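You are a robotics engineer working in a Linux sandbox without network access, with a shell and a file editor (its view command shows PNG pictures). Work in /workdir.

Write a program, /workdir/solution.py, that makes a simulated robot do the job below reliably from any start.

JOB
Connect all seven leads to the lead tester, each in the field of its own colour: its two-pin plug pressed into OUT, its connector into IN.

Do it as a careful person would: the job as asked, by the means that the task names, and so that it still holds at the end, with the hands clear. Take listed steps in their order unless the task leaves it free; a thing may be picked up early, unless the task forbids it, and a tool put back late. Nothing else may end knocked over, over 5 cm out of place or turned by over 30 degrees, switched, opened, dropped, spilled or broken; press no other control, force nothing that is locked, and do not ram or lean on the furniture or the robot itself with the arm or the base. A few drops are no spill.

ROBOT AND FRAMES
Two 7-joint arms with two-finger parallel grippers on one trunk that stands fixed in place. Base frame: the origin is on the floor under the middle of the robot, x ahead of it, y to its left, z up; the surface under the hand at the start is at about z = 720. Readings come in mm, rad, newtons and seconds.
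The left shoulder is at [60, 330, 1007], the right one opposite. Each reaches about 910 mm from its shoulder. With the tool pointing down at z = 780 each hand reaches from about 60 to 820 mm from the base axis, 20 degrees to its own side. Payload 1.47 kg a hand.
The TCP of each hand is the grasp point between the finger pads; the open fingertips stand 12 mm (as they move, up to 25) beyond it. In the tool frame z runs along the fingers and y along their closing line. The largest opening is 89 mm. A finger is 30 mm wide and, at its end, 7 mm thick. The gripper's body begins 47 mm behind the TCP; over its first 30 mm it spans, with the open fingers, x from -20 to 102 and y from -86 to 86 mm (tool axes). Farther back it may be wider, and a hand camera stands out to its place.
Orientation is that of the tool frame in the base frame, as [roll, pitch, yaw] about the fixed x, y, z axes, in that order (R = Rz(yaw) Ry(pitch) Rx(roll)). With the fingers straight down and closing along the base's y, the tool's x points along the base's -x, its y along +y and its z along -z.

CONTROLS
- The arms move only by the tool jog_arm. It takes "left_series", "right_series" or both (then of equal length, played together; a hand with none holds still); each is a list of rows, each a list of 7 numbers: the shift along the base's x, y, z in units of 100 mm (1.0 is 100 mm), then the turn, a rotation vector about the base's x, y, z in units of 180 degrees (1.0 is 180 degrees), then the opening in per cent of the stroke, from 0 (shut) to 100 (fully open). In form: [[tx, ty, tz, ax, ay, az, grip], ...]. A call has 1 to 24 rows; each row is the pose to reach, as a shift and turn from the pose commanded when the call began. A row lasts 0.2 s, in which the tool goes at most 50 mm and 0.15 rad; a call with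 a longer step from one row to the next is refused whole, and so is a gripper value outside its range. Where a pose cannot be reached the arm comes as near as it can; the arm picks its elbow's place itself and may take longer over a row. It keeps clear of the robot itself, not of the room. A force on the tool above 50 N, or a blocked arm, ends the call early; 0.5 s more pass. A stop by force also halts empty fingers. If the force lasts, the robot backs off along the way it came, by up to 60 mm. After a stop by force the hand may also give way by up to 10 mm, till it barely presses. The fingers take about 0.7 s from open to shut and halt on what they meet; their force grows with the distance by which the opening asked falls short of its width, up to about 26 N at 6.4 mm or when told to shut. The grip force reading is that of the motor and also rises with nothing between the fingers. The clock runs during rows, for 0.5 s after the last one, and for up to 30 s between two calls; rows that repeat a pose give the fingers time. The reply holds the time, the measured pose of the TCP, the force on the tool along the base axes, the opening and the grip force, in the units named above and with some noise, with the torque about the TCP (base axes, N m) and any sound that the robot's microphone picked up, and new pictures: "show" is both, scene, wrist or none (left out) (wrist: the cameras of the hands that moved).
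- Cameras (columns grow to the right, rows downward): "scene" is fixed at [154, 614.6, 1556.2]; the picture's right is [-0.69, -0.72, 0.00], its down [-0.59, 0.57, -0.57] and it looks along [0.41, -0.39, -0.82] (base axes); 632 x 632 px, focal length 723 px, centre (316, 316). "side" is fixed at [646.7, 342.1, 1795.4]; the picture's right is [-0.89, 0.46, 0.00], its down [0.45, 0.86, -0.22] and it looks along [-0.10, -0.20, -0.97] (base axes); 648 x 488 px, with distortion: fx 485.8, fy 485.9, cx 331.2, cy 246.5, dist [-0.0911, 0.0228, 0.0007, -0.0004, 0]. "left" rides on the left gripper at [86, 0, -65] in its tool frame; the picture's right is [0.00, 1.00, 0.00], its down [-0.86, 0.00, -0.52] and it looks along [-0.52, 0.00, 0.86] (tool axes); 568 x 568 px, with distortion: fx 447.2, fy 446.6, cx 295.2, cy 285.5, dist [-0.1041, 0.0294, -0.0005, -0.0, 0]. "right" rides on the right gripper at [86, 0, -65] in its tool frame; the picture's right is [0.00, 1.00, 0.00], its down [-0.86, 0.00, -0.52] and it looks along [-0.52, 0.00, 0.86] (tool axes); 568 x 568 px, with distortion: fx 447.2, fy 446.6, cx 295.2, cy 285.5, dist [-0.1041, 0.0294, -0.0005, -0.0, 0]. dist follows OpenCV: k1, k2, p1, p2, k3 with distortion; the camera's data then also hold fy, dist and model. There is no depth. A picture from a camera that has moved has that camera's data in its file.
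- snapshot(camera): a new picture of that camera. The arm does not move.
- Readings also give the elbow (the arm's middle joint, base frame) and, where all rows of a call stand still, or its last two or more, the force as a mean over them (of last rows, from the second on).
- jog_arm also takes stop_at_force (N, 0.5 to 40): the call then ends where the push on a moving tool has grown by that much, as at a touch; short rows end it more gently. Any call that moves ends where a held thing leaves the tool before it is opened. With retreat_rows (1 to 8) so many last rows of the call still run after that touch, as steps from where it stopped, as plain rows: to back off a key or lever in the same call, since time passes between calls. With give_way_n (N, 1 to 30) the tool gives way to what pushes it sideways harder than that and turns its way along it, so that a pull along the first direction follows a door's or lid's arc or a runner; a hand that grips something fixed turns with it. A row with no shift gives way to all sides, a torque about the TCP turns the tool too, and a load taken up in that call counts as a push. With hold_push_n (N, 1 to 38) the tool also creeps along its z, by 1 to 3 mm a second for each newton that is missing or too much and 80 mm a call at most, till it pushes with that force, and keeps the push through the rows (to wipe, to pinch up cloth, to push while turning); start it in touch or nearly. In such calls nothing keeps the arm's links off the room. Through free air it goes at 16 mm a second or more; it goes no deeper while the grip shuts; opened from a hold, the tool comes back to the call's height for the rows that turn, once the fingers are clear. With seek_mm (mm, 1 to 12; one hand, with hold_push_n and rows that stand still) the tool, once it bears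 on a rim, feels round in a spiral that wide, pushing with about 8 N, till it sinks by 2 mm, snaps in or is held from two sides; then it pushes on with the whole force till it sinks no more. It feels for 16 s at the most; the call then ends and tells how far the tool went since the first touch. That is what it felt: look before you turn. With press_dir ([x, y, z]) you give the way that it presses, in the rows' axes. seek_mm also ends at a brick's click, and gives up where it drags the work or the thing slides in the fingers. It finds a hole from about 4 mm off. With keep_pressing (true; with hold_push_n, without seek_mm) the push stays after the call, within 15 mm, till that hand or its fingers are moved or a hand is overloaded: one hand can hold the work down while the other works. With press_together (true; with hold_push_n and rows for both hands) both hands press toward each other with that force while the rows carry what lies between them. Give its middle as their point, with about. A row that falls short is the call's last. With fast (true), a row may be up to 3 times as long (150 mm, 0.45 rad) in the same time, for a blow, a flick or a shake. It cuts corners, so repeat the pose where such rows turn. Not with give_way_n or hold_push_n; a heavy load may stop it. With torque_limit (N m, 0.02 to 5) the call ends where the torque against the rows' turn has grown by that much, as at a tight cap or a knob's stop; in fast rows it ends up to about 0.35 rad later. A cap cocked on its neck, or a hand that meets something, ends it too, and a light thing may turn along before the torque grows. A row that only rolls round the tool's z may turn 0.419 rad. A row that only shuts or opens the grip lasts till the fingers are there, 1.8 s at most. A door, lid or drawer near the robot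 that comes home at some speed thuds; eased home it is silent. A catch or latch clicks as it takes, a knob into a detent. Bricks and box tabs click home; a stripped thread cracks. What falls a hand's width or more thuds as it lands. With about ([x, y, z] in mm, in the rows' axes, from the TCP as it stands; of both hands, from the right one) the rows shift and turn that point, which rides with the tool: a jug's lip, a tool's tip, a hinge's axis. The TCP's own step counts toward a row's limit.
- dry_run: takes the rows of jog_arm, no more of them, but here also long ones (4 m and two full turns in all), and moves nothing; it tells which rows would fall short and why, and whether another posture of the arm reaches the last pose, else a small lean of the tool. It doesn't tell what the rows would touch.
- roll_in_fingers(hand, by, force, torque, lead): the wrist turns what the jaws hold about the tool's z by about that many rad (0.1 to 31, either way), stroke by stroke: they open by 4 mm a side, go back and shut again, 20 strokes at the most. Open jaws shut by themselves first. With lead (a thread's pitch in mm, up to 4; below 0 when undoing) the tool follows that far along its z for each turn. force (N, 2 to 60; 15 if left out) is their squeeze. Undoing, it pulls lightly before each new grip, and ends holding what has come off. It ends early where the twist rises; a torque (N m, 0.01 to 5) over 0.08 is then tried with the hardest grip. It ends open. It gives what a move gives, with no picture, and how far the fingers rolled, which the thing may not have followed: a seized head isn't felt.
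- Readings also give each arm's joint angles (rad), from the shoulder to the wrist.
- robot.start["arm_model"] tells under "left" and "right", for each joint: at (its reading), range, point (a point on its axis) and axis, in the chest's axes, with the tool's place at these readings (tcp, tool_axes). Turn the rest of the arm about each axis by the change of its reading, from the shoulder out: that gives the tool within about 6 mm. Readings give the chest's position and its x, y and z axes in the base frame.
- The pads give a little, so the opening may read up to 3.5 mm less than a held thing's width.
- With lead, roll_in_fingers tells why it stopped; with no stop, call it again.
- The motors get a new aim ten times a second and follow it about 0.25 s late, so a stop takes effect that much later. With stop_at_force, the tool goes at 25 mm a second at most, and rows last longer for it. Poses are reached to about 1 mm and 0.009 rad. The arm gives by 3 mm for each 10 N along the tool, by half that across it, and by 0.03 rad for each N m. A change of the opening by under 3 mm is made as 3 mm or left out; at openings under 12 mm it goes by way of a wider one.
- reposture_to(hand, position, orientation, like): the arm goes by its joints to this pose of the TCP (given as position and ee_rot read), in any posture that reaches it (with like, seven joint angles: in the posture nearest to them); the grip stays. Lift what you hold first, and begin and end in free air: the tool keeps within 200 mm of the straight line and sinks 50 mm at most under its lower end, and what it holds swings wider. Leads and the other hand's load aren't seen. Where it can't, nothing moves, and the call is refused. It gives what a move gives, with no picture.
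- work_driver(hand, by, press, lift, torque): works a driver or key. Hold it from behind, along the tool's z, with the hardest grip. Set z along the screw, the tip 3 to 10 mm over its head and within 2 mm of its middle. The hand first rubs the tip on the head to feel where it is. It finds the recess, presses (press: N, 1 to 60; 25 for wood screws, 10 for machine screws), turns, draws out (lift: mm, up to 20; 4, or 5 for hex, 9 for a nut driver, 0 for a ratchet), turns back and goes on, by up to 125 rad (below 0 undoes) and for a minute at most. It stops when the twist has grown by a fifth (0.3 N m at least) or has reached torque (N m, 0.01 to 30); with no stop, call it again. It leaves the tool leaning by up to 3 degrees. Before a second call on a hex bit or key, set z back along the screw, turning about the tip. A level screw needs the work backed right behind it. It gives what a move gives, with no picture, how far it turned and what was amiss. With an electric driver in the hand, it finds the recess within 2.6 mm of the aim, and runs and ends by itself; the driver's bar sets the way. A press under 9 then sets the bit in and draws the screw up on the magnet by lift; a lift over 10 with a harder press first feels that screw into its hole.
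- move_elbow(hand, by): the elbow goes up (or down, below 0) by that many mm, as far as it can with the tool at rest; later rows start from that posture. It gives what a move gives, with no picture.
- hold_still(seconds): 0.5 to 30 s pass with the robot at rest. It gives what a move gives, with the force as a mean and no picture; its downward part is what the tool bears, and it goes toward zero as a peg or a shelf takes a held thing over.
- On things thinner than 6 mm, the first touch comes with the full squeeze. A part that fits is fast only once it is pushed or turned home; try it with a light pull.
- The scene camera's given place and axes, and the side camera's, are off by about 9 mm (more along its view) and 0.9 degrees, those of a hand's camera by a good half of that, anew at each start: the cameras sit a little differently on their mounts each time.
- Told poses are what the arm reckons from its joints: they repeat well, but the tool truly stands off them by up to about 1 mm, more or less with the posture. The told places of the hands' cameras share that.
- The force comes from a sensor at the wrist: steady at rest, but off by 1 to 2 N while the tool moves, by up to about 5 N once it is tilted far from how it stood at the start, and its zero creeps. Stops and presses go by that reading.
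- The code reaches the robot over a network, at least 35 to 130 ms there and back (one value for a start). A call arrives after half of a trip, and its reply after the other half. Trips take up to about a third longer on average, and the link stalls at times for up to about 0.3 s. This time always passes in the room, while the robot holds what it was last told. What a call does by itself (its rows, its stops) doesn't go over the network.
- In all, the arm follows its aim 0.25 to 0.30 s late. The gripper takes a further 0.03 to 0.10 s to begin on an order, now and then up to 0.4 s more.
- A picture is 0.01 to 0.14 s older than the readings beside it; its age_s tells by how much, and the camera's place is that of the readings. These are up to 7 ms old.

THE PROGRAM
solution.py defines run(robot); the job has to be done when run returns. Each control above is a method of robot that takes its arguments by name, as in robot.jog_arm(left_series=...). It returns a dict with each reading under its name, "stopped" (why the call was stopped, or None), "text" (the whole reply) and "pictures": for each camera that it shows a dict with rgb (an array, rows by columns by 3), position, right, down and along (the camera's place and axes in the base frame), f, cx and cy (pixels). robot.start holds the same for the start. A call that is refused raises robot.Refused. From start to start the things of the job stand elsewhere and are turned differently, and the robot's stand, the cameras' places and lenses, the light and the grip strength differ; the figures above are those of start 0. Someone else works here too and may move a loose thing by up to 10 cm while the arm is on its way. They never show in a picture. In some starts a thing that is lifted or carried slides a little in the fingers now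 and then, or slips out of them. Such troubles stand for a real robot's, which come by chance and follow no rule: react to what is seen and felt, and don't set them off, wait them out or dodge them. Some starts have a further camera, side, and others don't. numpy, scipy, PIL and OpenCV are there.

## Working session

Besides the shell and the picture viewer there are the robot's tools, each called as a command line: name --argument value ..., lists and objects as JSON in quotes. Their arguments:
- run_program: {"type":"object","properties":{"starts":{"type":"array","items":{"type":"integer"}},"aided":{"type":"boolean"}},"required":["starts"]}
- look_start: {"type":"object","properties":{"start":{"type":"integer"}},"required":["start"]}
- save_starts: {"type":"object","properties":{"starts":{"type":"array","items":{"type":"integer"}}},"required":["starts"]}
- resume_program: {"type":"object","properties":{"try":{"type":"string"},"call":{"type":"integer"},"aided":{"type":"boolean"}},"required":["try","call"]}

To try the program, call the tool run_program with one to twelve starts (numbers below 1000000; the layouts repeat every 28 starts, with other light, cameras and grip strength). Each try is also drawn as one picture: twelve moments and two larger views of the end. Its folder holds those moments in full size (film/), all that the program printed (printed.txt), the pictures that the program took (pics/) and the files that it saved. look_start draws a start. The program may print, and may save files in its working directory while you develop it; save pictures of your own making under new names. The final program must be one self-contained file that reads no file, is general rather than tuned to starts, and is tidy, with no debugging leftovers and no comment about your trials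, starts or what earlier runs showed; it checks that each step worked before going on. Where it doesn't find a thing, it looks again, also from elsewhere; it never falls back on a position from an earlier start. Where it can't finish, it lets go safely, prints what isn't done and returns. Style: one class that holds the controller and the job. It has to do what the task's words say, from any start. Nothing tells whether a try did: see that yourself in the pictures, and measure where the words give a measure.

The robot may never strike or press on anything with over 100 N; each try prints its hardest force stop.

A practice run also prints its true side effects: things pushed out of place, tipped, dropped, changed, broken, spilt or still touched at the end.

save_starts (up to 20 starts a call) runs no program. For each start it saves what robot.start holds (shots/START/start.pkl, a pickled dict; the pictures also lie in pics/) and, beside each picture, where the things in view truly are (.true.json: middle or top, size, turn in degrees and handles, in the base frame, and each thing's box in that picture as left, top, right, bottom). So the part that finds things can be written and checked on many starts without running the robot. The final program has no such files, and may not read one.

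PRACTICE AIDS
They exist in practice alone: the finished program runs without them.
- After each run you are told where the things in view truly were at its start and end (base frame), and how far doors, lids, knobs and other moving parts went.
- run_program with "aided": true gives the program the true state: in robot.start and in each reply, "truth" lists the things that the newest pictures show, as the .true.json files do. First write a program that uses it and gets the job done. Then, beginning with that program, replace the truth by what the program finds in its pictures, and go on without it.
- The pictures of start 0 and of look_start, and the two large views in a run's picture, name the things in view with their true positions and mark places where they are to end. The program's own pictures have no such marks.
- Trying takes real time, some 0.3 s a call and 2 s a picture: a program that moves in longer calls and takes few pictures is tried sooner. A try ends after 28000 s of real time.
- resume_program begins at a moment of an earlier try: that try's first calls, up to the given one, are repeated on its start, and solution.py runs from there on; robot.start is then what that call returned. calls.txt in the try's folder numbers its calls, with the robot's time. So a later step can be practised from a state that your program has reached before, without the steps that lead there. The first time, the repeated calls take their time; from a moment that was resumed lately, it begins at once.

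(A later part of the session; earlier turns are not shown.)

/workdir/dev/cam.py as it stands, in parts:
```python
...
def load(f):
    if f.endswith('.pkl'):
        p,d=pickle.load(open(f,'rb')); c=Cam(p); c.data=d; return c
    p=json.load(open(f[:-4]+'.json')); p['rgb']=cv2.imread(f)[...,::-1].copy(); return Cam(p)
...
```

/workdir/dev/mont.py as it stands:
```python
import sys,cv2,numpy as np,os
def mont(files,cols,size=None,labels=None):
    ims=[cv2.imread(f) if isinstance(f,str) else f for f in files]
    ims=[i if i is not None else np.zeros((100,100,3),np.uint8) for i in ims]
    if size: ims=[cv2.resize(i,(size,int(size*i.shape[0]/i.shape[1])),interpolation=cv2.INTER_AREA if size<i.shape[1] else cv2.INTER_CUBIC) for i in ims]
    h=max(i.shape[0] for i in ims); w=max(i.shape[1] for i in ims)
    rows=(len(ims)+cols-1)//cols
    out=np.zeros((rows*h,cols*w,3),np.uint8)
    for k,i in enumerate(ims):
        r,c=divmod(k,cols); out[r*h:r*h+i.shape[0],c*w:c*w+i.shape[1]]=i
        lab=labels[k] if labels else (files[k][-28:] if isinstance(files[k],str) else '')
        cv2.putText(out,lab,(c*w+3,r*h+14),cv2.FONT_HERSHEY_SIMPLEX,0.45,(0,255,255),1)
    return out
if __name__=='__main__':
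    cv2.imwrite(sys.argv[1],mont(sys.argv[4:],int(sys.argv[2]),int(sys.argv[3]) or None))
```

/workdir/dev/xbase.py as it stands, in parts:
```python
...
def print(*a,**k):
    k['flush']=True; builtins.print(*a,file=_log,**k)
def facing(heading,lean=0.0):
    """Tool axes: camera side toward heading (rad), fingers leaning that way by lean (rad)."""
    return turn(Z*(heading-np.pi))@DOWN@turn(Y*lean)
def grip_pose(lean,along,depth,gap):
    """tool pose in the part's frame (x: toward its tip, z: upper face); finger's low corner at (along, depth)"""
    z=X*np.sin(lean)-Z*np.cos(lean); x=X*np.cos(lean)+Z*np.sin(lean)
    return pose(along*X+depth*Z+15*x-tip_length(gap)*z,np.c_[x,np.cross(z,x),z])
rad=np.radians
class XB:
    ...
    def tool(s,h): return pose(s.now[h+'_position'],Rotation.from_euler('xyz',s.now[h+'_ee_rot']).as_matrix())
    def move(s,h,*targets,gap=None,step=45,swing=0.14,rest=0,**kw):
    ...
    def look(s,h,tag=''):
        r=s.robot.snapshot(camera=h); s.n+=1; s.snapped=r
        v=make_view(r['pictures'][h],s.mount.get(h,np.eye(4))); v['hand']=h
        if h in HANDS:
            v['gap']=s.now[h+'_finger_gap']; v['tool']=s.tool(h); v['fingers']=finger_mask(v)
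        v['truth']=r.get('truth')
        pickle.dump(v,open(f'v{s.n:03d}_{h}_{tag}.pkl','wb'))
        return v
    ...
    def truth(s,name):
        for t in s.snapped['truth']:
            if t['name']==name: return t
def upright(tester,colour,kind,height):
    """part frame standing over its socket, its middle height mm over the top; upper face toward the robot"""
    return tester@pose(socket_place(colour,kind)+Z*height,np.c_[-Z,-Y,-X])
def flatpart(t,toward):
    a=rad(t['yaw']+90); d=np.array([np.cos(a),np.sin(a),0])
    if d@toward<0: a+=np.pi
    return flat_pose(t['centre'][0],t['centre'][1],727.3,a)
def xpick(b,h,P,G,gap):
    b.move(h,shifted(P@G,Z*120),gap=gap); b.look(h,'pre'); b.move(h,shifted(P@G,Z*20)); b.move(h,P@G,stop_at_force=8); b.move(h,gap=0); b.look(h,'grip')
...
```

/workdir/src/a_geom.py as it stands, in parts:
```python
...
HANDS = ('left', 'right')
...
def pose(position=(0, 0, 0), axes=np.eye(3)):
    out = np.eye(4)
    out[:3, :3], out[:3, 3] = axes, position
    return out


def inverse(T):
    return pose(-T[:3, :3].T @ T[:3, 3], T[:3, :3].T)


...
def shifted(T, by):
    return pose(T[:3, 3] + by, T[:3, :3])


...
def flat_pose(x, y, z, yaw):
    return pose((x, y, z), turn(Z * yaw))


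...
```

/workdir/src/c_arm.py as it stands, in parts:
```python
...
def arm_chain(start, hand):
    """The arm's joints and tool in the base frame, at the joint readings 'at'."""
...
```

```bash
cd /workdir && cat src/b_tester.py src/c_arm.py dev/xbase.py dev/lib.py dev/mk.sh dev/last.sh dev/vw.py dev/t2.py
```

```text
# ---------------------------------------------------------------- the tester
# Its frame lies on its top at the middle field's OUT: x away from the IN row, y along the row.

FIELDS = ('grey', 'green', 'brown', 'blue', 'white', 'red', 'black')
FIELD_PAINT = {'grey': (150, 150, 152), 'green': (50, 135, 70), 'brown': (110, 62, 42), 'blue': (50, 95, 180),
               'white': (235, 235, 230), 'red': (195, 45, 42), 'black': (42, 42, 45)}
PITCH = 48.0
IN_ROW = -56.0
PIN_OFFSET = 9.5
TESTER_HEIGHT = 55.0
TESTER_NEAR, TESTER_FAR, TESTER_END = -82.0, 34.0, 178.0


def socket_place(colour, kind):
    return np.array([0.0 if kind == 'plug' else IN_ROW, PITCH * (FIELDS.index(colour) - 3), 0.0])


def opening_places():
    """Middles of the 21 openings: per field the two holes of OUT, then IN."""
    return np.array([socket_place(colour, kind) + side * PIN_OFFSET * Y for colour in FIELDS
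                     for kind, side in (('plug', -1), ('plug', 1), ('connector', 0))])


OPENINGS = opening_places()


def panel_picture(points):
    """Colours of the tester's top at points of its frame."""
    x, y = points[..., 0], points[..., 1]
    index = np.clip(np.round(y / PITCH) + 3, 0, 6).astype(int)
    side = np.abs(y - PITCH * (index - 3))
    out = np.full(x.shape + (3,), 205.0, np.float32)
    field = (side < 21.5) & (x > -75) & (x < 18.5)
    out[field] = np.array([FIELD_PAINT[c] for c in FIELDS])[index[field]]
    out[((side < 17) & (np.abs(x) < 10)) | ((side < 14) & (np.abs(x - IN_ROW) < 9))] = 215
    out[(np.hypot(side - PIN_OFFSET, x) < 2.65) | ((side < 9) & (np.abs(x - IN_ROW) < 4.75))] = 30
    return out


def contrast(rgb):
    """Brightness and two colour differences, on a logarithmic scale."""
    r, g, b = np.moveaxis(np.log(rgb.astype(np.float32) + 12), -1, 0)
    return np.stack([(r + g + b) / 3, r - g, b - (r + g) / 2], -1)


def find_tester(views, step=3.0):
    """Rough pose of the tester and how well its panel matches (up to 1)."""
    plane = grid(250, 980, -480, 640, step) + Z * (TABLE + TESTER_HEIGHT)
    top, weight = np.zeros(plane.shape, np.float32), np.zeros(plane.shape[:2], np.float32)
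    for view in views:
        pixels = project(view, plane)
        seen = open_sight(view, pixels) / np.linalg.norm(plane - view['pose'][:3, 3], axis=-1).astype(np.float32)
        better = seen > weight
        top[better] = sample(contrast(cv2.GaussianBlur(view['rgb'], (0, 0), 1.2)), pixels)[better]
        weight = np.maximum(weight, seen)
    top[weight == 0] = np.median(top[weight > 0], axis=0)
    top -= cv2.GaussianBlur(top, (0, 0), 30 / step)
    patch = grid(-150, 150, -201, 201, step)
    middle = X * (TESTER_NEAR + TESTER_FAR) / 2
    best = (-1.0, None)
    for yaw in np.radians(np.arange(-40, 41, 2.0)):
        local = patch @ turn(Z * yaw) + middle
        mask = ((np.abs(local[..., 0] - middle[0]) < 54) & (np.abs(local[..., 1]) < 174)).astype(np.float32)
        model = cv2.GaussianBlur(contrast(panel_picture(local)), (0, 0), 0.6)
        model = (model - model[mask > 0].mean(0)) * mask[..., None]
        power = cv2.matchTemplate((top ** 2).sum(-1), mask, cv2.TM_CCORR)
        score = cv2.matchTemplate(top, model, cv2.TM_CCORR) / np.sqrt((power + 20) * (model ** 2).sum())
        at, height = peak(score)
        if height > best[0]:
            place = plane[0, 0] - patch[0, 0] + np.append(at * step, 0)
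            best = (height, pose(place, turn(Z * yaw)) @ pose(-middle))
    return best[1], best[0]


def opening_template(half_x, half_y, step, is_pocket):
    fine = grid(-half_x - step * 0.375, half_x + step * 0.375, -half_y - step * 0.375, half_y + step * 0.375, step / 4)
    x, y = fine[..., 0], fine[..., 1]
    dark = (np.abs(x) < 4.75) & (np.abs(y) < 9) if is_pocket else np.hypot(x, y) < 2.65
    return cv2.GaussianBlur(cv2.resize(1 - dark.astype(np.float32), None, fx=0.25, fy=0.25,
                                       interpolation=cv2.INTER_AREA), (0, 0), 0.5 / step)


def see_openings(view, tester, reach):
    """Indices and pixels of the openings that show unhidden within reach (mm) of where they are expected."""
    step = 0.25
    grey = cv2.cvtColor(view['rgb'], cv2.COLOR_RGB2GRAY).astype(np.float32)
    found = {}
    for is_pocket, half_x, half_y in ((False, 5.5, 5.5), (True, 7.5, 12.0)):
        template = opening_template(half_x, half_y, step, is_pocket)
        patch = grid(-half_x - reach, half_x + reach, -half_y - reach, half_y + reach, step)
        for index, place in enumerate(OPENINGS):
            if (index % 3 == 2) != is_pocket:
                continue
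            corners = project(view, apply(tester, place + grid(-6, 6, -6, 6, 12)))
            if not open_sight(view, corners).all():
                continue
            image = sample(grey, project(view, apply(tester, place + patch)))
            at, height = peak(cv2.matchTemplate(image, template, cv2.TM_CCOEFF_NORMED))
            offset = np.append(at * step - reach, 0)
            if height > 0.85 and np.abs(offset).max() < reach - step:
                found[index] = project(view, apply(tester, place + offset))
    order = sorted(found)
    return np.array(order, int), np.array([found[k] for k in order]).reshape(-1, 2)


def fit_tester(view, tester, indices, pixels, freedom):
    """The tester's pose that explains the seen openings; freedom: how far each of its 6 values may stray."""
    def misfit(six):
        moved = tester @ small_move(six * freedom)
        return np.append((project(view, apply(moved, OPENINGS[indices])) - pixels).ravel() / 0.3, six)
    fit = least_squares(misfit, np.zeros(6), loss='soft_l1')
    errors = np.linalg.norm(fit.fun[:-6].reshape(-1, 2), axis=1) * 0.3
    return tester @ small_move(fit.x * freedom), errors


def track_tester(view, tester, reach=8.0):
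    """The tester's pose in one view and the openings that agree with it, or None."""
    for reach, freedom in ((reach, (9, 9, 2, 0.005, 0.005, 0.04)), (2.5, (3, 3, 3, 0.01, 0.01, 0.02))):
        indices, pixels = see_openings(view, tester, reach)
        if len(indices) < 3:
            return None
        tester, errors = fit_tester(view, tester, indices, pixels, np.array(freedom))
    good = errors < 1.5
    return (tester, indices[good], pixels[good]) if good.sum() >= 3 else None


def calibrate(sightings, tester):
    """Fit the cameras' mounts and the tester's pose to sightings: (view, indices, pixels)."""
    mount_spread = np.array([5, 5, 5, 0.01, 0.01, 0.01])
    arm_spread = np.array([0.4, 0.4, 0.4, 0.001, 0.001, 0.001])

    def unpack(values):
        found = flat_pose(*(tester[:2, 3] + values[:2]), TABLE + TESTER_HEIGHT + values[2] * 3,
                          yaw_of(tester) + values[3] * 0.01)
        return found, {hand: small_move(values[4 + 6 * k:10 + 6 * k] * mount_spread) for k, hand in enumerate(HANDS)}

    def misfit(values):
        found, mounts = unpack(values)
        out = [values[2:3], values[4:]]
        for (view, indices, pixels), stray in zip(sightings, values[16:].reshape(-1, 6)):
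            camera = view['told'] @ mounts[view['hand']] @ small_move(stray * arm_spread)
            out.append((project(view, apply(found, OPENINGS[indices]), camera) - pixels).ravel() / 0.3)
        return np.concatenate(out)

    return unpack(least_squares(misfit, np.zeros(16 + 6 * len(sightings)), loss='soft_l1', f_scale=2.0).x)


# ---------------------------------------------------------------- the arms

def arm_chain(start, hand):
    """The arm's joints and tool in the base frame, at the joint readings 'at'."""
    model = start['arm_model'][hand]
    chest = pose(start['chest position'], np.array(start['chest axes'], float).T)
    axes = np.array([unit(chest[:3, :3] @ a) for a in np.array(model['axis'], float)])
    cross = np.array([np.cross(np.eye(3), a) for a in axes])
    return {'at': np.array(model['at']), 'range': np.array(model['range']), 'axes': axes,
            'cross': cross, 'square': cross @ cross, 'points': apply(chest, model['point']),
            'tool': chest @ pose(model['tcp'], np.array(model['tool_axes'], float).T)}


def arm_at(chain, joints):
    """Tool pose, and a point on and the direction of each joint's axis."""
    change = (joints - chain['at'])[:, None, None]
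    turns = np.eye(3) + np.sin(change) * chain['cross'] + (1 - np.cos(change)) * chain['square']
    R, t, points, axes = np.eye(3), np.zeros(3), [], []
    for point, axis, own in zip(chain['points'], chain['axes'], turns):
        points.append(R @ point + t)
        axes.append(R @ axis)
        R = R @ own
        t = points[-1] - R @ point
    return pose(t, R) @ chain['tool'], np.array(points), np.array(axes)


import time,pickle,builtins
_log=open('log.txt','w')
def print(*a,**k):
    k['flush']=True; builtins.print(*a,file=_log,**k)
def facing(heading,lean=0.0):
    """Tool axes: camera side toward heading (rad), fingers leaning that way by lean (rad)."""
    return turn(Z*(heading-np.pi))@DOWN@turn(Y*lean)
def grip_pose(lean,along,depth,gap):
    """tool pose in the part's frame (x: toward its tip, z: upper face); finger's low corner at (along, depth)"""
    z=X*np.sin(lean)-Z*np.cos(lean); x=X*np.cos(lean)+Z*np.sin(lean)
    return pose(along*X+depth*Z+15*x-tip_length(gap)*z,np.c_[x,np.cross(z,x),z])
rad=np.radians
class XB:
    def __init__(s,robot):
        s.robot=robot; s.now=robot.start; s.mount={h:np.eye(4) for h in HANDS}; s.n=0
        s.opening={h:s.now[h+'_finger_gap'] for h in HANDS}; s.t0=time.time()
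    def tool(s,h): return pose(s.now[h+'_position'],Rotation.from_euler('xyz',s.now[h+'_ee_rot']).as_matrix())
    def move(s,h,*targets,gap=None,step=45,swing=0.14,rest=0,**kw):
        if gap is not None: s.opening[h]=gap
        at=s.tool(h); path=[]
        for T in targets:
            d,a=distance(T,at); n=int(max(1,np.ceil(max(d/step,a/swing)))); w=turn_vector(T@inverse(at))
            path+=[pose(at[:3,3]+(T[:3,3]-at[:3,3])*k/n,turn(w*k/n)@at[:3,:3]) for k in range(1,n+1)]; at=T
        path=(path or [at]); path+=path[-1:]*rest
        while path:
            o=s.tool(h); rows=[]
            for T in path[:24]:
                w=turn_vector(T@inverse(o))
                if np.linalg.norm(w)>2.9: break
                rows.append([*((T[:3,3]-o[:3,3])/100),*(w/np.pi),min(100,s.opening[h]/0.889)])
            path=path[len(rows):]; t=time.time()
            s.now=s.robot.jog_arm(**{h+'_series':np.array(rows).tolist()},**kw); r=s.now
            M=s.tool(h)
            print(f"{h} n={len(rows)} t={r['time_s']} real={time.time()-t:.1f} p={M[:3,3]} err={np.round(M[:3,3]-at[:3,3],1)} {np.round(turn_vector(M@inverse(at)),3)} F={r.get(h+'_mean force',r[h+'_ft_force'])} gap={r[h+'_finger_gap']} q={np.round(r[h+'_joint angles'],2)} {r['stopped'] or ''} {r.get('sound','')}",flush=True)
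            if r['stopped']: break
        return s.now
    def look(s,h,tag=''):
        r=s.robot.snapshot(camera=h); s.n+=1; s.snapped=r
        v=make_view(r['pictures'][h],s.mount.get(h,np.eye(4))); v['hand']=h
        if h in HANDS:
            v['gap']=s.now[h+'_finger_gap']; v['tool']=s.tool(h); v['fingers']=finger_mask(v)
        v['truth']=r.get('truth')
        pickle.dump(v,open(f'v{s.n:03d}_{h}_{tag}.pkl','wb'))
        return v
    def aim(s,h,point,heading,dip,far):
        """tool pose whose camera looks at point (seen ~12 deg above the axis) from far mm; lean=dip"""
        R=facing(heading,dip); d=R@np.array([-np.sin(rad(25)),0,np.cos(rad(25))])
        d=R@np.array([-np.sin(rad(20)),0,np.cos(rad(20))])
        return pose(np.array(point)-d*far-R@np.array([86,0,-65]),R)
    def park(s,h):
        k=1 if h=='left' else -1
        s.move(h,pose([330,k*380,1030],DOWN))
    def calib(s):
        vs=[]
        for h,k in(('left',1),('right',-1)):
            s.move(h,pose([400,k*140+50,1090],DOWN),gap=89); vs.append(s.look(h,'survey')); s.park(h)
        T,sc=find_tester(vs); print('tester',T[:3,3],np.degrees(yaw_of(T)),sc)
        sight=[]
        for h,k in(('left',1),('right',-1)):
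            c=apply(T,[-28,k*70,0])
            for hd,lean,far in((0,0,260),(0,-35,200),(0,20,190),(60,25,200),(100,50,190)):
                s.move(h,s.aim(h,c,np.pi+k*rad(hd),rad(lean),far)); v=s.look(h,'cal')
                r=track_tester(v,T,14.)
                if r is None: print('none'); continue
                print(len(r[1]),r[0][:3,3]); sight.append((v,r[1],r[2]))
            s.move(h,shifted(s.tool(h),Z*80)); s.park(h)
        T,s.mount=calibrate(sight,T); s.tester=T
        print('cal',T[:3,3],np.degrees(yaw_of(T)),{h:(m[:3,3],turn_vector(m)) for h,m in s.mount.items()})
        for v,i,p in sight:
            v['pose']=v['told']@s.mount[v['hand']]; r=track_tester(v,T,3.); print(v['hand'],len(r[1]),np.round((inverse(T)@r[0])[:3,3],2),np.round(turn_vector(inverse(T)@r[0]),4))
        pickle.dump((T,s.mount),open('cal.pkl','wb'))

    def truth(s,name):
        for t in s.snapped['truth']:
            if t['name']==name: return t
def upright(tester,colour,kind,height):
    """part frame standing over its socket, its middle height mm over the top; upper face toward the robot"""
    return tester@pose(socket_place(colour,kind)+Z*height,np.c_[-Z,-Y,-X])
def flatpart(t,toward):
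    a=rad(t['yaw']+90); d=np.array([np.cos(a),np.sin(a),0])
    if d@toward<0: a+=np.pi
    return flat_pose(t['centre'][0],t['centre'][1],727.3,a)
def xpick(b,h,P,G,gap):
    b.move(h,shifted(P@G,Z*120),gap=gap); b.look(h,'pre'); b.move(h,shifted(P@G,Z*20)); b.move(h,P@G,stop_at_force=8); b.move(h,gap=0); b.look(h,'grip')
def xinsert(b,h,U,name,home):
    b.move(h,U(home+22)); b.move(h,U(home+20)); b.look(h,'hover')
    b.move(h,U(home+5),step=2,stop_at_force=5); b.look(h,'touch'); print(b.truth(name))
    for k in range(2):
        r=b.move(h,rest=10,hold_push_n=25,press_dir=[0,0,-1]); b.look(h,'push'); print(b.truth(name)); print([l for l in r['text'].split('\n') if not l.startswith(('left','right','chest'))])
    b.move(h,gap=38); T=b.tool(h)
    b.move(h,shifted(T,-T[:3,2]*70),step=15); b.look(h,'back')
import pickle,glob,sys,os,json
for f in sorted(glob.glob('/workdir/src/[a-m]*.py')): exec(compile(open(f).read(),f,'exec'))
sys.path.insert(0,'/workdir/dev')
from mont import mont
CAMT=pose([86,0,-65],np.array([[0,1,0],[-0.8572,0,-0.515],[-0.515,0,0.8572]]).T)
def startview(s,h):
    d=pickle.load(open(f'/workdir/shots/{s}/start.pkl','rb'))
    v=make_view(d['pictures'][h]); v['hand']=h; v['gap']=d[h+'_finger_gap']
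    v['tool']=pose(d[h+'_position'],Rotation.from_euler('xyz',d[h+'_ee_rot']).as_matrix()); v['fingers']=finger_mask(v); return v
def save(f,rgb): cv2.imwrite(f,np.ascontiguousarray(rgb[...,::-1]))
cat src/[a-m]*.py dev/xbase.py $1 > solution.py
d=$(ls -dt runs/* | head -1); echo $d; cut -c1-${W:-230} $d/log.txt | grep -v "${X:-xxxx}" | tail -${N:-100}; python3 dev/vw.py $d "$@"
import sys; sys.path.insert(0,'/workdir/dev')
from lib import *
d=sys.argv[1]; cols=int(sys.argv[2]); size=int(sys.argv[3])
fs=sorted(glob.glob(d+'/v*.pkl'))
if len(sys.argv)>4:
    sel=[]
    for a in sys.argv[4:]:
        if a[0].isdigit():
            lo,hi=(a.split('-')+[a])[:2]; sel+=[f for f in fs if int(lo)<=int(os.path.basename(f)[1:].split('_')[0])<=int(hi)]
        else: sel+=[f for f in fs if a in os.path.basename(f)]
    fs=sel
cv2.imwrite('/workdir/view/a.png',mont([pickle.load(open(f,'rb'))['rgb'][...,::-1].copy() for f in fs],cols,size,[os.path.basename(f)[:-4] for f in fs]))
import sys,re; sys.path.insert(0,'dev')
from lib import *
st=pickle.load(open('shots/0/start.pkl','rb'))
seqs=[]
for f in ['runs/003_start0/printed.txt','runs/004_start0/printed.txt','runs/005_start0/printed.txt','runs/005_start4/printed.txt','runs/006_start0/log.txt']:
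    s=pickle.load(open('shots/%s/start.pkl'%re.search(r'start(\d+)',f).group(1),'rb'))
    last={h:np.array(s[h+'_joint angles']) for h in HANDS}
    for l in open(f):
        m=re.match(r'(?:go )?(left|right) n=(\d+).*q=\[(.*?)\]',l)
        if m:
            q=np.array([float(x) for x in m.group(3).replace(',',' ').split()]); h=m.group(1)
            if int(m.group(2))>3 and 'blocked' not in l: seqs.append((h,int(m.group(2)),last[h],q))
            last[h]=q
ch={h:arm_chain(st,h) for h in HANDS}
def follow(c,q,T1,n,W=np.ones(7)):
    T0=arm_at(c,q)[0]; w=turn_vector(T1@inverse(T0))
    for k in range(1,2*n+1):
        T=pose(T0[:3,3]+(T1[:3,3]-T0[:3,3])*k/n/2,turn(w*k/n/2)@T0[:3,:3])
        for it in range(3):
            M,P,A=arm_at(c,q); J=np.vstack([np.cross(A,M[:3,3]-P).T/1000,A.T])
            e=np.r_[(T[:3,3]-M[:3,3])/1000,turn_vector(T@inverse(M))]
            q=q+W*(J.T@np.linalg.solve((J*W)@J.T+1e-5*np.eye(6),e))
    return q
np.set_printoptions(precision=2,suppress=True,linewidth=200)
for h,n,q0,q1 in seqs:
    c=ch[h]; T1,P1,_=arm_at(c,q1); q=follow(c,q0,T1,n); P=arm_at(c,q)[1]
    print(h,n,q0,q1,q-q1,'elbow',P1[3].round(),(P[3]-P1[3]).round())
```

```bash
cd /workdir && cat dev/e6.py && python3 dev/vw.py runs/008_start5 4 400 1-8 && cp view/a.png view/b.png && python3 dev/vw.py runs/008_start5 4 400 17-28
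```

```text
def run(robot):
    b=XB(robot)
    sight=[]; vs=[]
    q={}
    for h,k in(('left',1),('right',-1)):
        b.move(h,pose([380,k*300,1080],facing(np.pi+k*rad(25))),gap=89)
    for h,k in(('left',1),('right',-1)):
        for x,y,hd,ln in((380,300,25,0),(520,290,25,-10),(520,60,0,-10),(370,60,0,0)):
            b.move(h,pose([x,k*y+(40 if y<100 else 0),1060],facing(np.pi+k*rad(hd),rad(ln)))); vs.append(b.look(h,'survey'))
        b.move(h,pose([380,k*300,1080],facing(np.pi+k*rad(25))))
    T,sc=find_tester(vs); print('tester',T[:3,3],np.degrees(yaw_of(T)),sc)
    for h,k in(('left',1),('right',-1)):
        c=apply(T,[-28,k*70,0])
        for hd,lean,far in((10,0,260),(10,-35,200),(60,25,200),(100,50,190)):
            b.move(h,b.aim(h,c,np.pi+k*rad(hd),rad(lean),far)); v=b.look(h,'cal')
            r=track_tester(v,T,14.)
            if r is None: print('none'); continue
            sight.append((v,r[1],r[2]))
        b.move(h,shifted(b.tool(h),Z*80)); b.move(h,pose([380,k*300,1080],facing(np.pi+k*rad(25))))
    T,b.mount=calibrate(sight,T); pickle.dump((T,b.mount),open('cal.pkl','wb'))
    tr={t['name']:t for t in robot.start['truth']}
    for h,k,names in(('left',1,('blue lead plug','green lead','red lead plug')),('right',-1,('white lead plug','black lead plug','grey'))):
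        for n in names:
            if n=='grey': c=np.array(tr['black lead plug']['centre']); c[0]=780
            elif n=='green lead': c=np.mean(sorted(tr[n]['corners'],key=lambda p:p[1])[:2],0)-Y*27
            else: c=np.array(tr[n]['centre'])+X*20
            if c[0]<700:
                b.move(h,b.aim(h,c,np.pi+k*rad(20),0,240),gap=50); b.look(h,n[:4])
                b.move(h,b.aim(h,c,np.pi+k*rad(90),rad(35),190),gap=50); b.look(h,n[:4])
            else:
                b.move(h,b.aim(h,c,np.pi+k*rad(20),0,300),gap=50); b.look(h,n[:4])
                b.move(h,b.aim(h,c,np.pi+k*rad(10),rad(-15),200),gap=50); b.look(h,n[:4])
        b.move(h,pose([380,k*300,1080],facing(np.pi+k*rad(25))))
```

View /workdir/view/b.png

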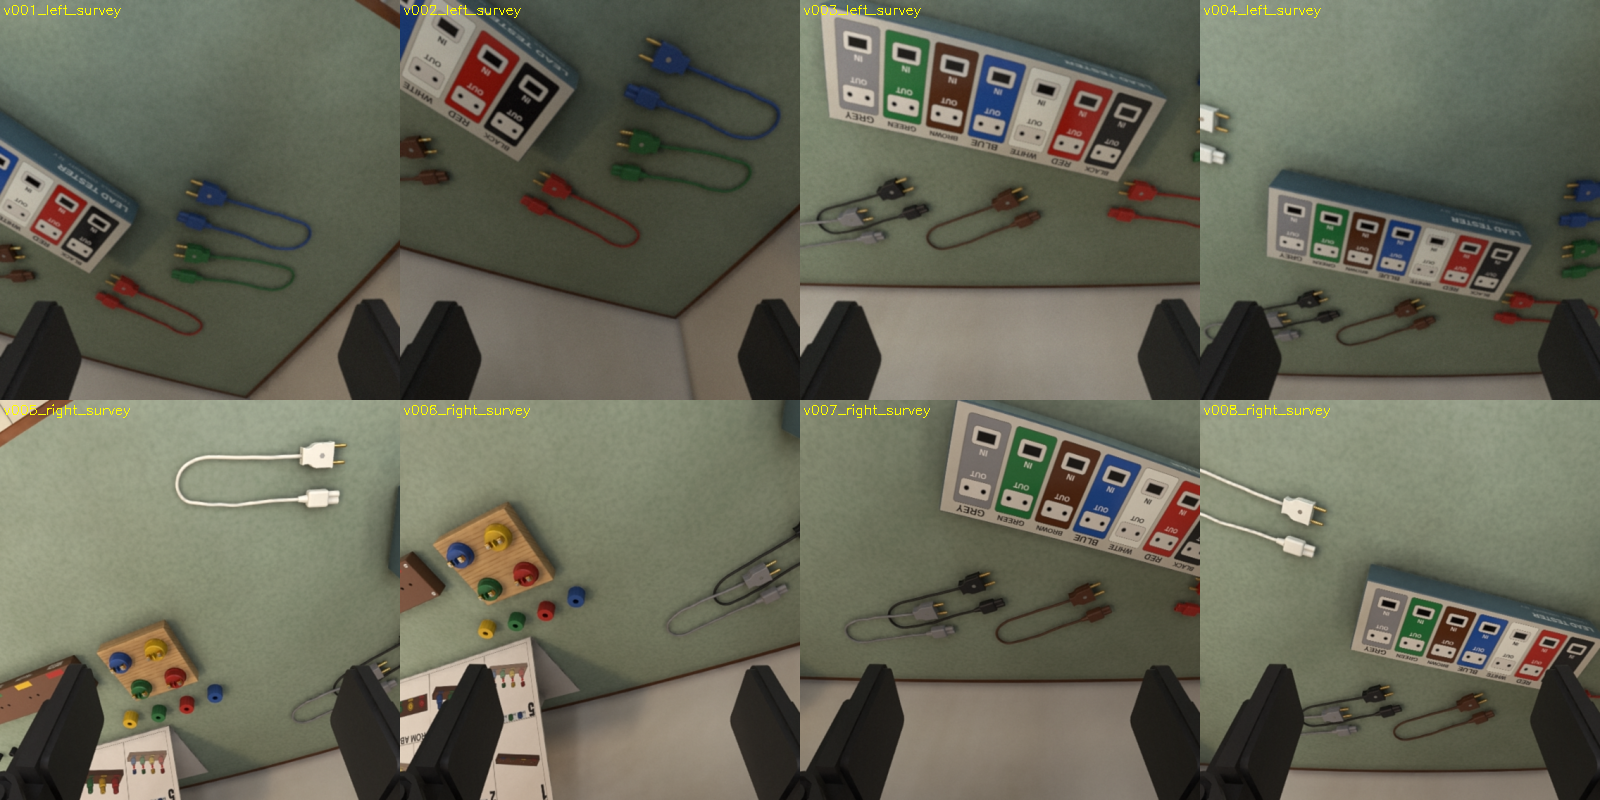

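View /workdir/view/a.png

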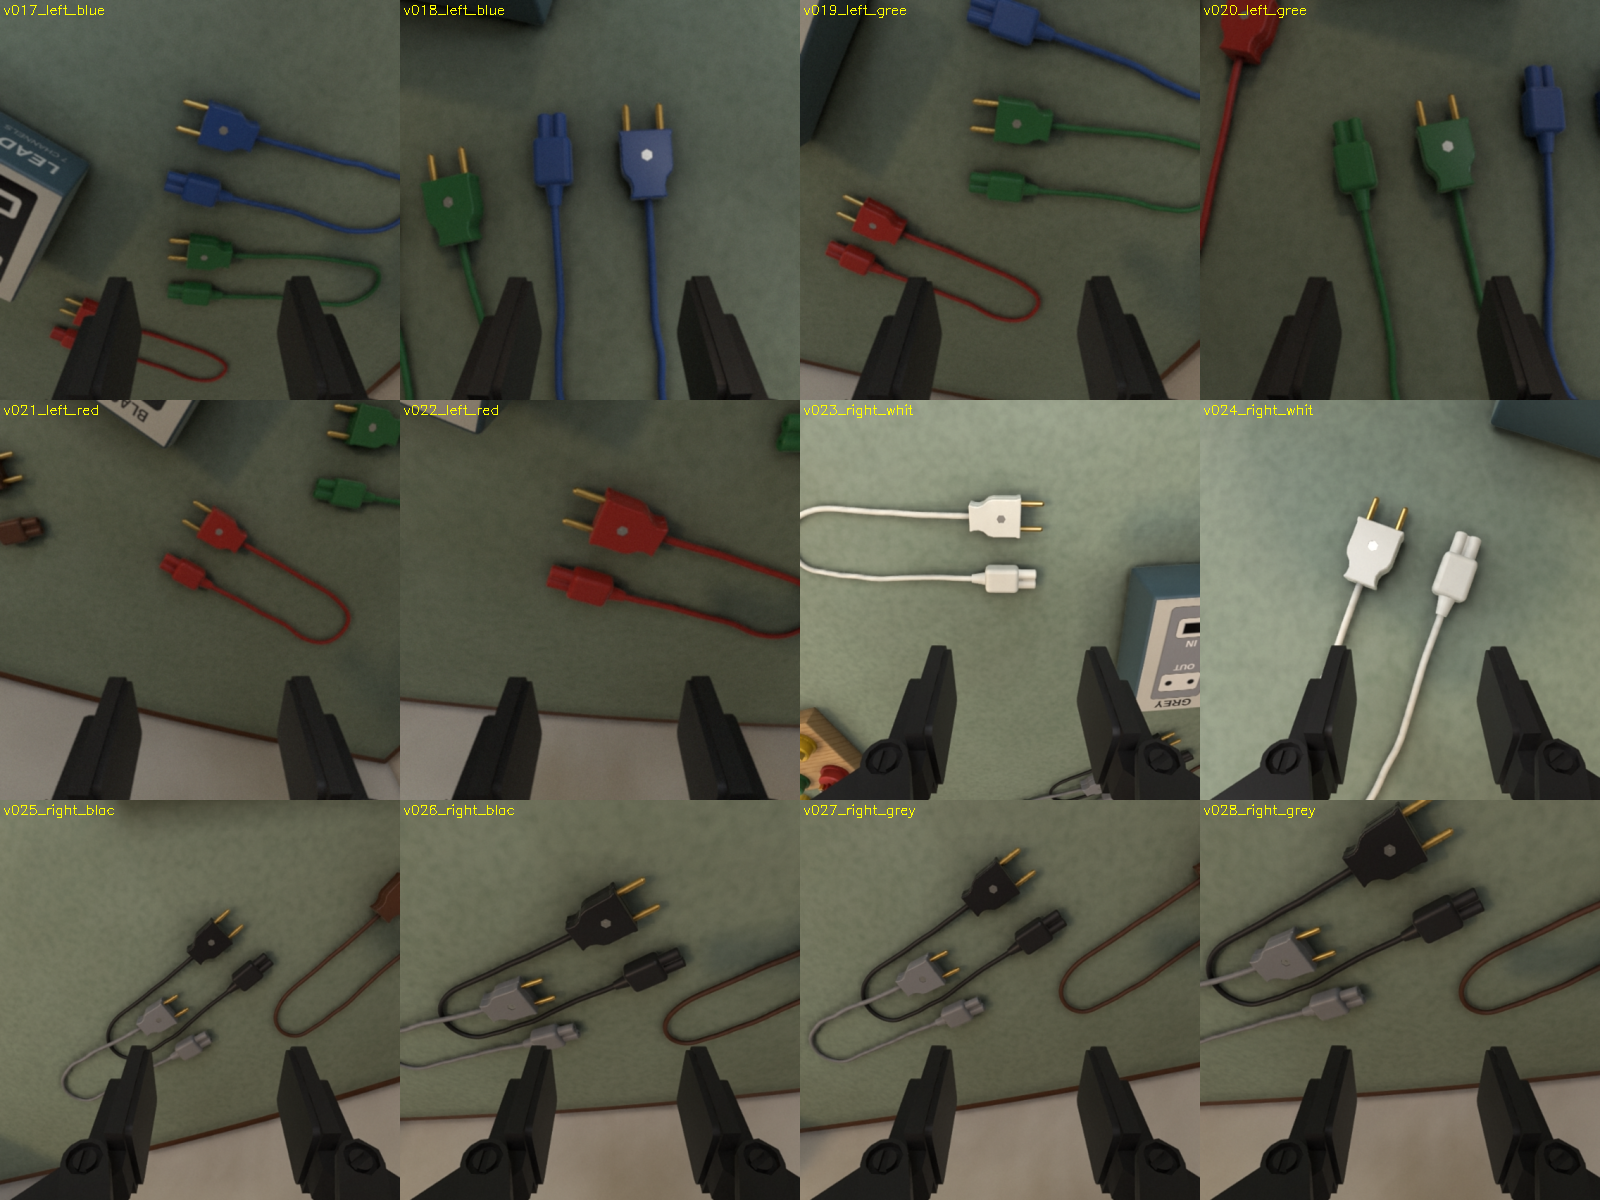

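```bash
cd /workdir && cat dev/e5.py dev/e4.py; cut -c1-220 runs/007_start0/log.txt | tail -30; ls runs/007_start0 runs/007_start0/film; python3 - <<'E'
import sys; sys.path.insert(0,'dev')
from lib import *
np.set_printoptions(precision=2,suppress=True,linewidth=200)
T,m=pickle.load(open('runs/005_start0/cal.pkl','rb')); print(T,m)
st=pickle.load(open('shots/0/start.pkl','rb'))
for h in HANDS:
    c=arm_chain(st,h); print(c['range'].T, c['at']); print(c['points']); print(c['axes'])
E
```

```text
def run(robot):
    b=XB(robot); b.tester,b.mount=pickle.load(open('/workdir/runs/005_start0/cal.pkl','rb')); h='right'
    b.move('left',pose([430,500,930],facing(rad(270),rad(-10))))
    P=flat_pose(449,-100,727.5,rad(91)); G=grip_pose(rad(55),-7,-6,28)
    xpick(b,h,P,G,45)
    U=lambda ht,du=0,dv=0: b.tester@pose([du,dv,0])@inverse(b.tester)@upright(b.tester,'white','plug',ht)@G
    b.move(h,shifted(P@G,Z*60),shifted(P@G,[-130,0,90]),shifted(P@G,[-160,0,90]),shifted(P@G,[-150,100,90]),step=20); b.look('side')
    b.move(h,U(70,-150,-130),step=20); b.look('left'); b.look('side')
    b.move(h,U(50,0,0),step=15); b.look('left'); b.look('side')
    xinsert(b,h,U,'white lead plug',11)
    b.move(h,shifted(b.tool(h),[-50,-50,80])); b.look('left'); b.look('side'); print(b.truth('white lead connector'))
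def run(robot):
    b=XB(robot); b.tester,b.mount=pickle.load(open('/workdir/runs/005_start0/cal.pkl','rb')); h='right'
    b.move('left',pose([520,560,900],np.c_[Z,np.cross(-Y,Z),-Y]@turn(Y*0.2)))
    P=flat_pose(449,-100,727.5,rad(91)); G=grip_pose(rad(55),-7,-6,28)
    b.move(h,shifted(P@G,Z*100),shifted(P@G,Z*20),gap=45); b.move(h,P@G,stop_at_force=8); b.move(h,gap=0); b.look(h)
    b.move(h,shifted(P@G,Z*300),step=25,rest=5); b.look('left'); b.look('side')
    U=lambda ht,du=0,dv=0: b.tester@pose([du,dv,0])@inverse(b.tester)@upright(b.tester,'white','plug',ht)@G
    b.move(h,U(270,-190,-270),step=20,rest=8); b.look('left'); b.look('side'); b.look(h)
    b.move(h,U(170,-150,-200),step=15); b.look('left'); b.look('side')
    b.move(h,U(100,-60,-110),step=15); b.look('left'); b.look('side')
    b.move(h,U(60,0,0),step=15); b.look('left'); b.look('side'); b.look(h)
    b.move(h,U(33)); b.look(h)
    b.move(h,U(17),step=2,stop_at_force=5); b.look(h); print(b.truth('white lead plug'))
    r=b.move(h,rest=3,hold_push_n=20,press_dir=[0,0,-1]); b.look(h); print(b.truth('white lead plug'))
    b.look('left'); b.look('side'); print(b.truth('white lead connector'))
left n=12 t=3.2 real=1.1 p=[429.7 500.3 929.7] err=[-0.3  0.3 -0.3] [-0.004 -0.004 -0.001] F=[0.0, 0.0, -0.1] gap=88.9 q=[ 0.58 -0.33 -0.88  2.38 -0.5   0.99 -1.57]  
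right n=13 t=6.4 real=0.9 p=[ 449.3 -119.5  868.3] err=[-0.  -0.8  0.3] [-0.002  0.003 -0.004] F=[1.9, -0.4, -2.9] gap=45.2 q=[-0.11  0.11  0.23  2.42  1.24  1.   -2.4 ]  
right n=3 t=7.6 real=0.4 p=[ 449.9 -117.9  767.8] err=[ 0.6  0.8 -0.2] [ 0.003 -0.002  0.004] F=[1.9, -0.3, -2.2] gap=45.2 q=[-0.1   0.42  0.24  2.36  1.36  0.89 -2.67]  
right n=1 t=9.0 real=0.4 p=[ 448.3 -119.2  747.7] err=[-1.  -0.5 -0.3] [ 0.002 -0.002  0.004] F=[1.9, -0.1, -2.5] gap=45.2 q=[-0.1   0.48  0.24  2.34  1.39  0.87 -2.72]  
right n=1 t=10.0 real=0.5 p=[ 448.4 -119.2  747.6] err=[ 0.1  0.  -0.1] [-0.002 -0.    -0.002] F=[1.94, -0.17, -2.62] gap=28.1 q=[-0.1   0.48  0.24  2.34  1.39  0.87 -2.72]  
right n=19 t=14.5 real=3.2 p=[299.1 -17.4 838.1] err=[-0.2  1.3  0.1] [0.    0.002 0.003] F=[1.8, -0.5, -3.3] gap=28.1 q=[ 0.13 -0.1   0.49  2.77  1.81  0.81 -2.56]  
right n=16 t=18.4 real=2.7 p=[427.3  35.2 864.8] err=[ 1.1 -1.1  0.7] [0.005 0.001 0.002] F=[0.6, -1.2, -1.9] gap=28.1 q=[ 0.34  0.15  0.5   2.33 -1.23  0.45 -1.42]  
right n=14 t=22.0 real=2.6 p=[551.4 189.9 843.4] err=[-0.9  0.3 -0.7] [0.005 0.001 0.002] F=[0.7, -1.5, -1.9] gap=28.1 q=[ 0.54  0.78  0.47  1.5  -1.18  0.73 -1.65]  
right n=1 t=23.0 real=0.6 p=[552.6 188.8 827.6] err=[ 0.3 -0.8  0.5] [-0.002 -0.006 -0.   ] F=[0.4, -1.4, -1.8] gap=28.1 q=[ 0.55  0.81  0.45  1.5  -1.21  0.71 -1.62]  
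right n=1 t=23.8 real=0.6 p=[552.6 190.6 825.3] err=[0.3 1.  0.2] [-0.002  0.009  0.001] F=[0.9, -1.0, -1.5] gap=28.1 q=[ 0.55  0.82  0.46  1.48 -1.19  0.72 -1.64]  
right n=8 t=26.0 real=1.5 p=[551.8 189.5 816.5] err=[-0.5 -0.1  6.4] [-0.002 -0.006  0.001] F=[1.2, -1.1, -1.4] gap=28.1 q=[ 0.56  0.83  0.44  1.49 -1.22  0.7  -1.6 ] stopped in row 8 (right hand): the force on the tool 
{'name': 'white lead plug', 'centre': [573.0, 193.0, 799.0], 'size': [29.0, 15.0, 54.0], 'yaw': 99.0, 'tilt': 0, 'foot_top_z': [771.0, 826.0]}
right n=11 t=29.1 real=1.8 p=[552.8 190.1 802.3] err=[  1.    0.6 -14.2] [ 0.004 -0.016 -0.005] F=[-5.85, -10.27, 16.58] gap=28.1 q=[ 0.58  0.85  0.41  1.48 -1.26  0.68 -1.56]  
{'name': 'white lead plug', 'centre': [573.0, 193.0, 785.0], 'size': [29.0, 15.0, 54.0], 'yaw': 100.0, 'tilt': 2, 'foot_top_z': [758.0, 813.0]}
['time_s: 29.1', 'heard: snap']
right n=11 t=31.9 real=1.4 p=[552.8 190.1 802.3] err=[0. 0. 0.] [0. 0. 0.] F=[-8.74, -13.96, 24.71] gap=28.1 q=[ 0.58  0.86  0.41  1.48 -1.26  0.68 -1.56]  
{'name': 'white lead plug', 'centre': [573.0, 193.0, 785.0], 'size': [29.0, 15.0, 54.0], 'yaw': 100.0, 'tilt': 2, 'foot_top_z': [758.0, 813.0]}
['time_s: 31.9']
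right n=1 t=33.8 real=0.9 p=[552.8 190.1 802.2] err=[ 0.   0.  -0.1] [0. 0. 0.] F=[0.79, -1.35, -1.28] gap=38.0 q=[ 0.58  0.85  0.4   1.49 -1.26  0.68 -1.56]  
right n=5 t=35.4 real=0.4 p=[510.7 182.  837.6] err=[ -1.3  -1.4 -21.1] [-0.004  0.016 -0.001] F=[0.9, -1.5, -2.0] gap=38.0 q=[ 0.57  0.7   0.45  1.65 -1.21  0.71 -1.54]  
right n=3 t=36.8 real=0.3 p=[461.5 132.7 918.2] err=[0.8 0.7 0.6] [0.001 0.002 0.001] F=[0.6, -1.0, -1.7] gap=38.0 q=[ 0.45  0.35  0.55  1.94 -1.04  0.7  -1.61]  
{'name': 'white lead connector', 'centre': [511.0, -43.0, 744.0], 'size': [21.0, 14.0, 52.0], 'yaw': -110.0, 'tilt': 46, 'foot_top_z': [717.0, 771.0]}
runs/007_start0:
calls.txt
film
film.png
log.txt
pics
printed.txt
solution.py
v001_right_pre.pkl
v002_right_grip.pkl
v003_side_.pkl
v004_left_.pkl
v005_side_.pkl
v006_left_.pkl
v007_side_.pkl
v008_right_hover.pkl
v009_right_touch.pkl
v010_right_push.pkl
v011_right_push.pkl
v012_right_back.pkl
v013_left_.pkl
v014_side_.pkl

runs/007_start0/film:
00_0s.png
01_6s.png
02_6s.png
03_14s.png
04_14s.png
05_22s.png
06_22s.png
07_29s.png
08_29s.png
09_35s.png
10_35s.png
11_37s.png
[[  0.99  -0.17   0.   580.55]
 [  0.17   0.99   0.   145.74]
 [  0.     0.     1.   775.43]
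 [  0.     0.     0.     1.  ]] {'left': array([[ 1.  , -0.  ,  0.  , -3.75],
       [ 0.  ,  1.  , -0.  , -6.77],
       [-0.  ,  0.  ,  1.  ,  7.43],
       [ 0.  ,  0.  ,  0.  ,  1.  ]]), 'right': array([[  1.  ,   0.  ,   0.01,  -3.86],
       [ -0.  ,   1.  ,  -0.  ,   1.9 ],
       [ -0.01,   0.  ,   1.  , -11.27],
       [  0.  ,   0.  ,   0.  ,   1.  ]])}
[[-3.05 -2.02 -3.05 -0.05 -3.05 -1.66 -3.05]
 [ 3.05  2.06  3.05  3.16  3.05  3.11  3.05]] [ 1.15 -0.51 -0.63  2.07 -0.3   1.51 -2.54]
[[  59.87  330.12 1006.9 ]
 [  59.87  330.12 1006.9 ]
 [   0.42  461.6  1261.9 ]
 [  43.92  440.82 1282.8 ]
 [ 343.19  264.64 1335.  ]
 [ 343.19  264.64 1335.  ]
 [ 406.21  221.96 1238.1 ]]
[[ 0.    0.   -1.  ]
 [ 0.91  0.41  0.  ]
 [ 0.2  -0.45 -0.87]
 [ 0.52  0.8  -0.29]
 [-0.83  0.56  0.06]
 [ 0.56  0.83  0.  ]
 [-0.    0.    1.  ]]
[[-3.05 -2.02 -3.05 -0.05 -3.05 -1.66 -3.05]
 [ 3.05  2.06  3.05  3.16  3.05  3.11  3.05]] [ 0.1   0.07  0.38  1.81 -0.03  1.27 -2.65]
[[  60.13 -329.88 1006.9 ]
 [  60.13 -329.88 1006.9 ]
 [  81.23 -327.67 1299.1 ]
 [ 127.62 -303.35 1295.6 ]
 [ 437.46 -140.73 1266.3 ]
 [ 437.46 -140.73 1266.3 ]
 [ 504.34 -105.2  1169.1 ]]
[[ 0.    0.    1.  ]
 [-0.1   0.99  0.  ]
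 [ 0.07  0.01  1.  ]
 [-0.46  0.89  0.03]
 [ 0.84  0.45 -0.3 ]
 [-0.47  0.88 -0.  ]
 [-0.   -0.   -1.  ]]
```

View /workdir/start0/pics/000_side.png

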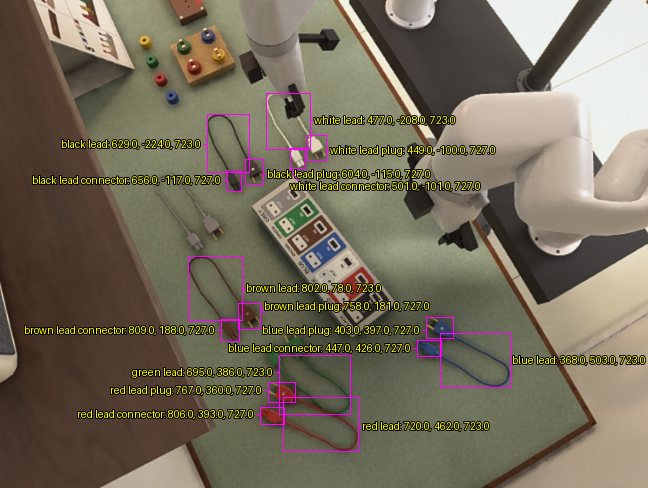

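```bash
cd /workdir && cat > dev/e7.py <<'E'
def ins(b,h,U,name,home):
    b.move(h,U(home+22)); b.move(h,U(home+20)); b.look(h,'hover')
    b.move(h,U(home+5),step=2,stop_at_force=5); b.look(h,'touch'); print(b.truth(name))
    r=b.move(h,U(home-9),step=1.5,stop_at_force=22); b.look(h,'push'); print(b.truth(name)); print([l for l in r['text'].split('\n') if not l.startswith(('left','right','chest'))])
    b.move(h,gap=b.now[h+'_finger_gap']+10); T=b.tool(h)
    b.move(h,shifted(T,-T[:3,2]*70),step=15); b.look(h,'back'); print(b.truth(name))
def run(robot):
    b=XB(robot); b.tester,b.mount=pickle.load(open('/workdir/runs/005_start0/cal.pkl','rb')); h='right'
    b.move('left',pose([430,520,960],facing(rad(270),rad(-5))))
    P=flat_pose(449,-100,727.5,rad(91)); G=grip_pose(rad(55),-7,-6,28)
    xpick(b,h,P,G,45)
    U=lambda ht,du=0,dv=0: b.tester@pose([du,dv,0])@inverse(b.tester)@upright(b.tester,'white','plug',ht)@G
    b.move(h,shifted(P@G,Z*300),step=25)
    b.move(h,U(320,-200,-190),step=25,rest=8); b.look('side')
    b.move(h,U(290,-200,-190),step=10)
    b.move(h,U(200,-170,-160),U(110,-100,-95),U(60,0,0),step=15); b.look('left'); b.look('side')
    ins(b,h,U,'white lead plug',10)
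    b.move(h,shifted(b.tool(h),[-50,-100,120])); b.look(h); b.look('side'); t=b.truth('white lead connector'); print(t)
    P=flatpart(t,np.array(t['centre'])-np.array([573,193,0])); G=grip_pose(rad(45),-3,-5.5,21)
    print(robot.dry_run(left_series=[[0,0,0,0,0,0,100]])['text'])
E
sh dev/mk.sh dev/e7.py
```

```text
(no output)
```

run_program --starts '[0]' --aided true

```text
start 0: the program ran to its end; ended at 38 s after 29 calls; force stops 0; side effects: none; picture: runs/009_start0/film.png
truly, at the start (base frame, mm): black lead middle [629.0, -224.0, 723.0]; black lead plug middle [604.0, -115.0, 727.0], turned 0.0 degrees; black lead connector middle [656.0, -117.0, 727.0], turned 0.0 degrees; red lead middle [720.0, 462.0, 723.0]; red lead plug middle [767.0, 360.0, 727.0], turned -142.0 degrees; red lead connector middle [806.0, 393.0, 727.0], turned -142.0 degrees; white lead middle [477.0, -208.0, 723.0]; white lead plug middle [449.0, -100.0, 727.0], turned 1.0 degrees; white lead connector middle [501.0, -101.0, 727.0], turned 1.0 degrees; blue lead middle [368.0, 503.0, 723.0]; blue lead plug middle [403.0, 397.0, 727.0], turned -148.0 degrees; blue lead connector middle [447.0, 426.0, 727.0], turned -148.0 degrees; brown lead middle [802.0, 78.0, 723.0]; brown lead plug middle [758.0, 181.0, 727.0], turned 10.0 degrees; brown lead connector middle [809.0, 188.0, 727.0], turned 10.0 degrees; green lead middle [695.0, 386.0, 723.0]
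truly, at the end (base frame, mm): black lead middle [629.0, -224.0, 723.0]; black lead plug middle [604.0, -115.0, 727.0], turned 0.0 degrees; black lead connector middle [656.0, -117.0, 727.0], turned 0.0 degrees; red lead middle [720.0, 462.0, 723.0]; red lead plug middle [767.0, 360.0, 727.0], turned -142.0 degrees; red lead connector middle [806.0, 393.0, 727.0], turned -142.0 degrees; white lead middle [594.0, 69.0, 819.0]; white lead plug middle [576.0, 183.0, 791.0], turned 157.0 degrees; white lead connector middle [496.0, -1.0, 743.0], turned -89.0 degrees; blue lead middle [368.0, 503.0, 723.0]; blue lead plug middle [403.0, 397.0, 727.0], turned -148.0 degrees; blue lead connector middle [447.0, 426.0, 727.0], turned -148.0 degrees; brown lead middle [802.0, 78.0, 723.0]; brown lead plug middle [758.0, 181.0, 727.0], turned 10.0 degrees; brown lead connector middle [809.0, 188.0, 727.0], turned 10.0 degrees; green lead middle [695.0, 386.0, 723.0]
```

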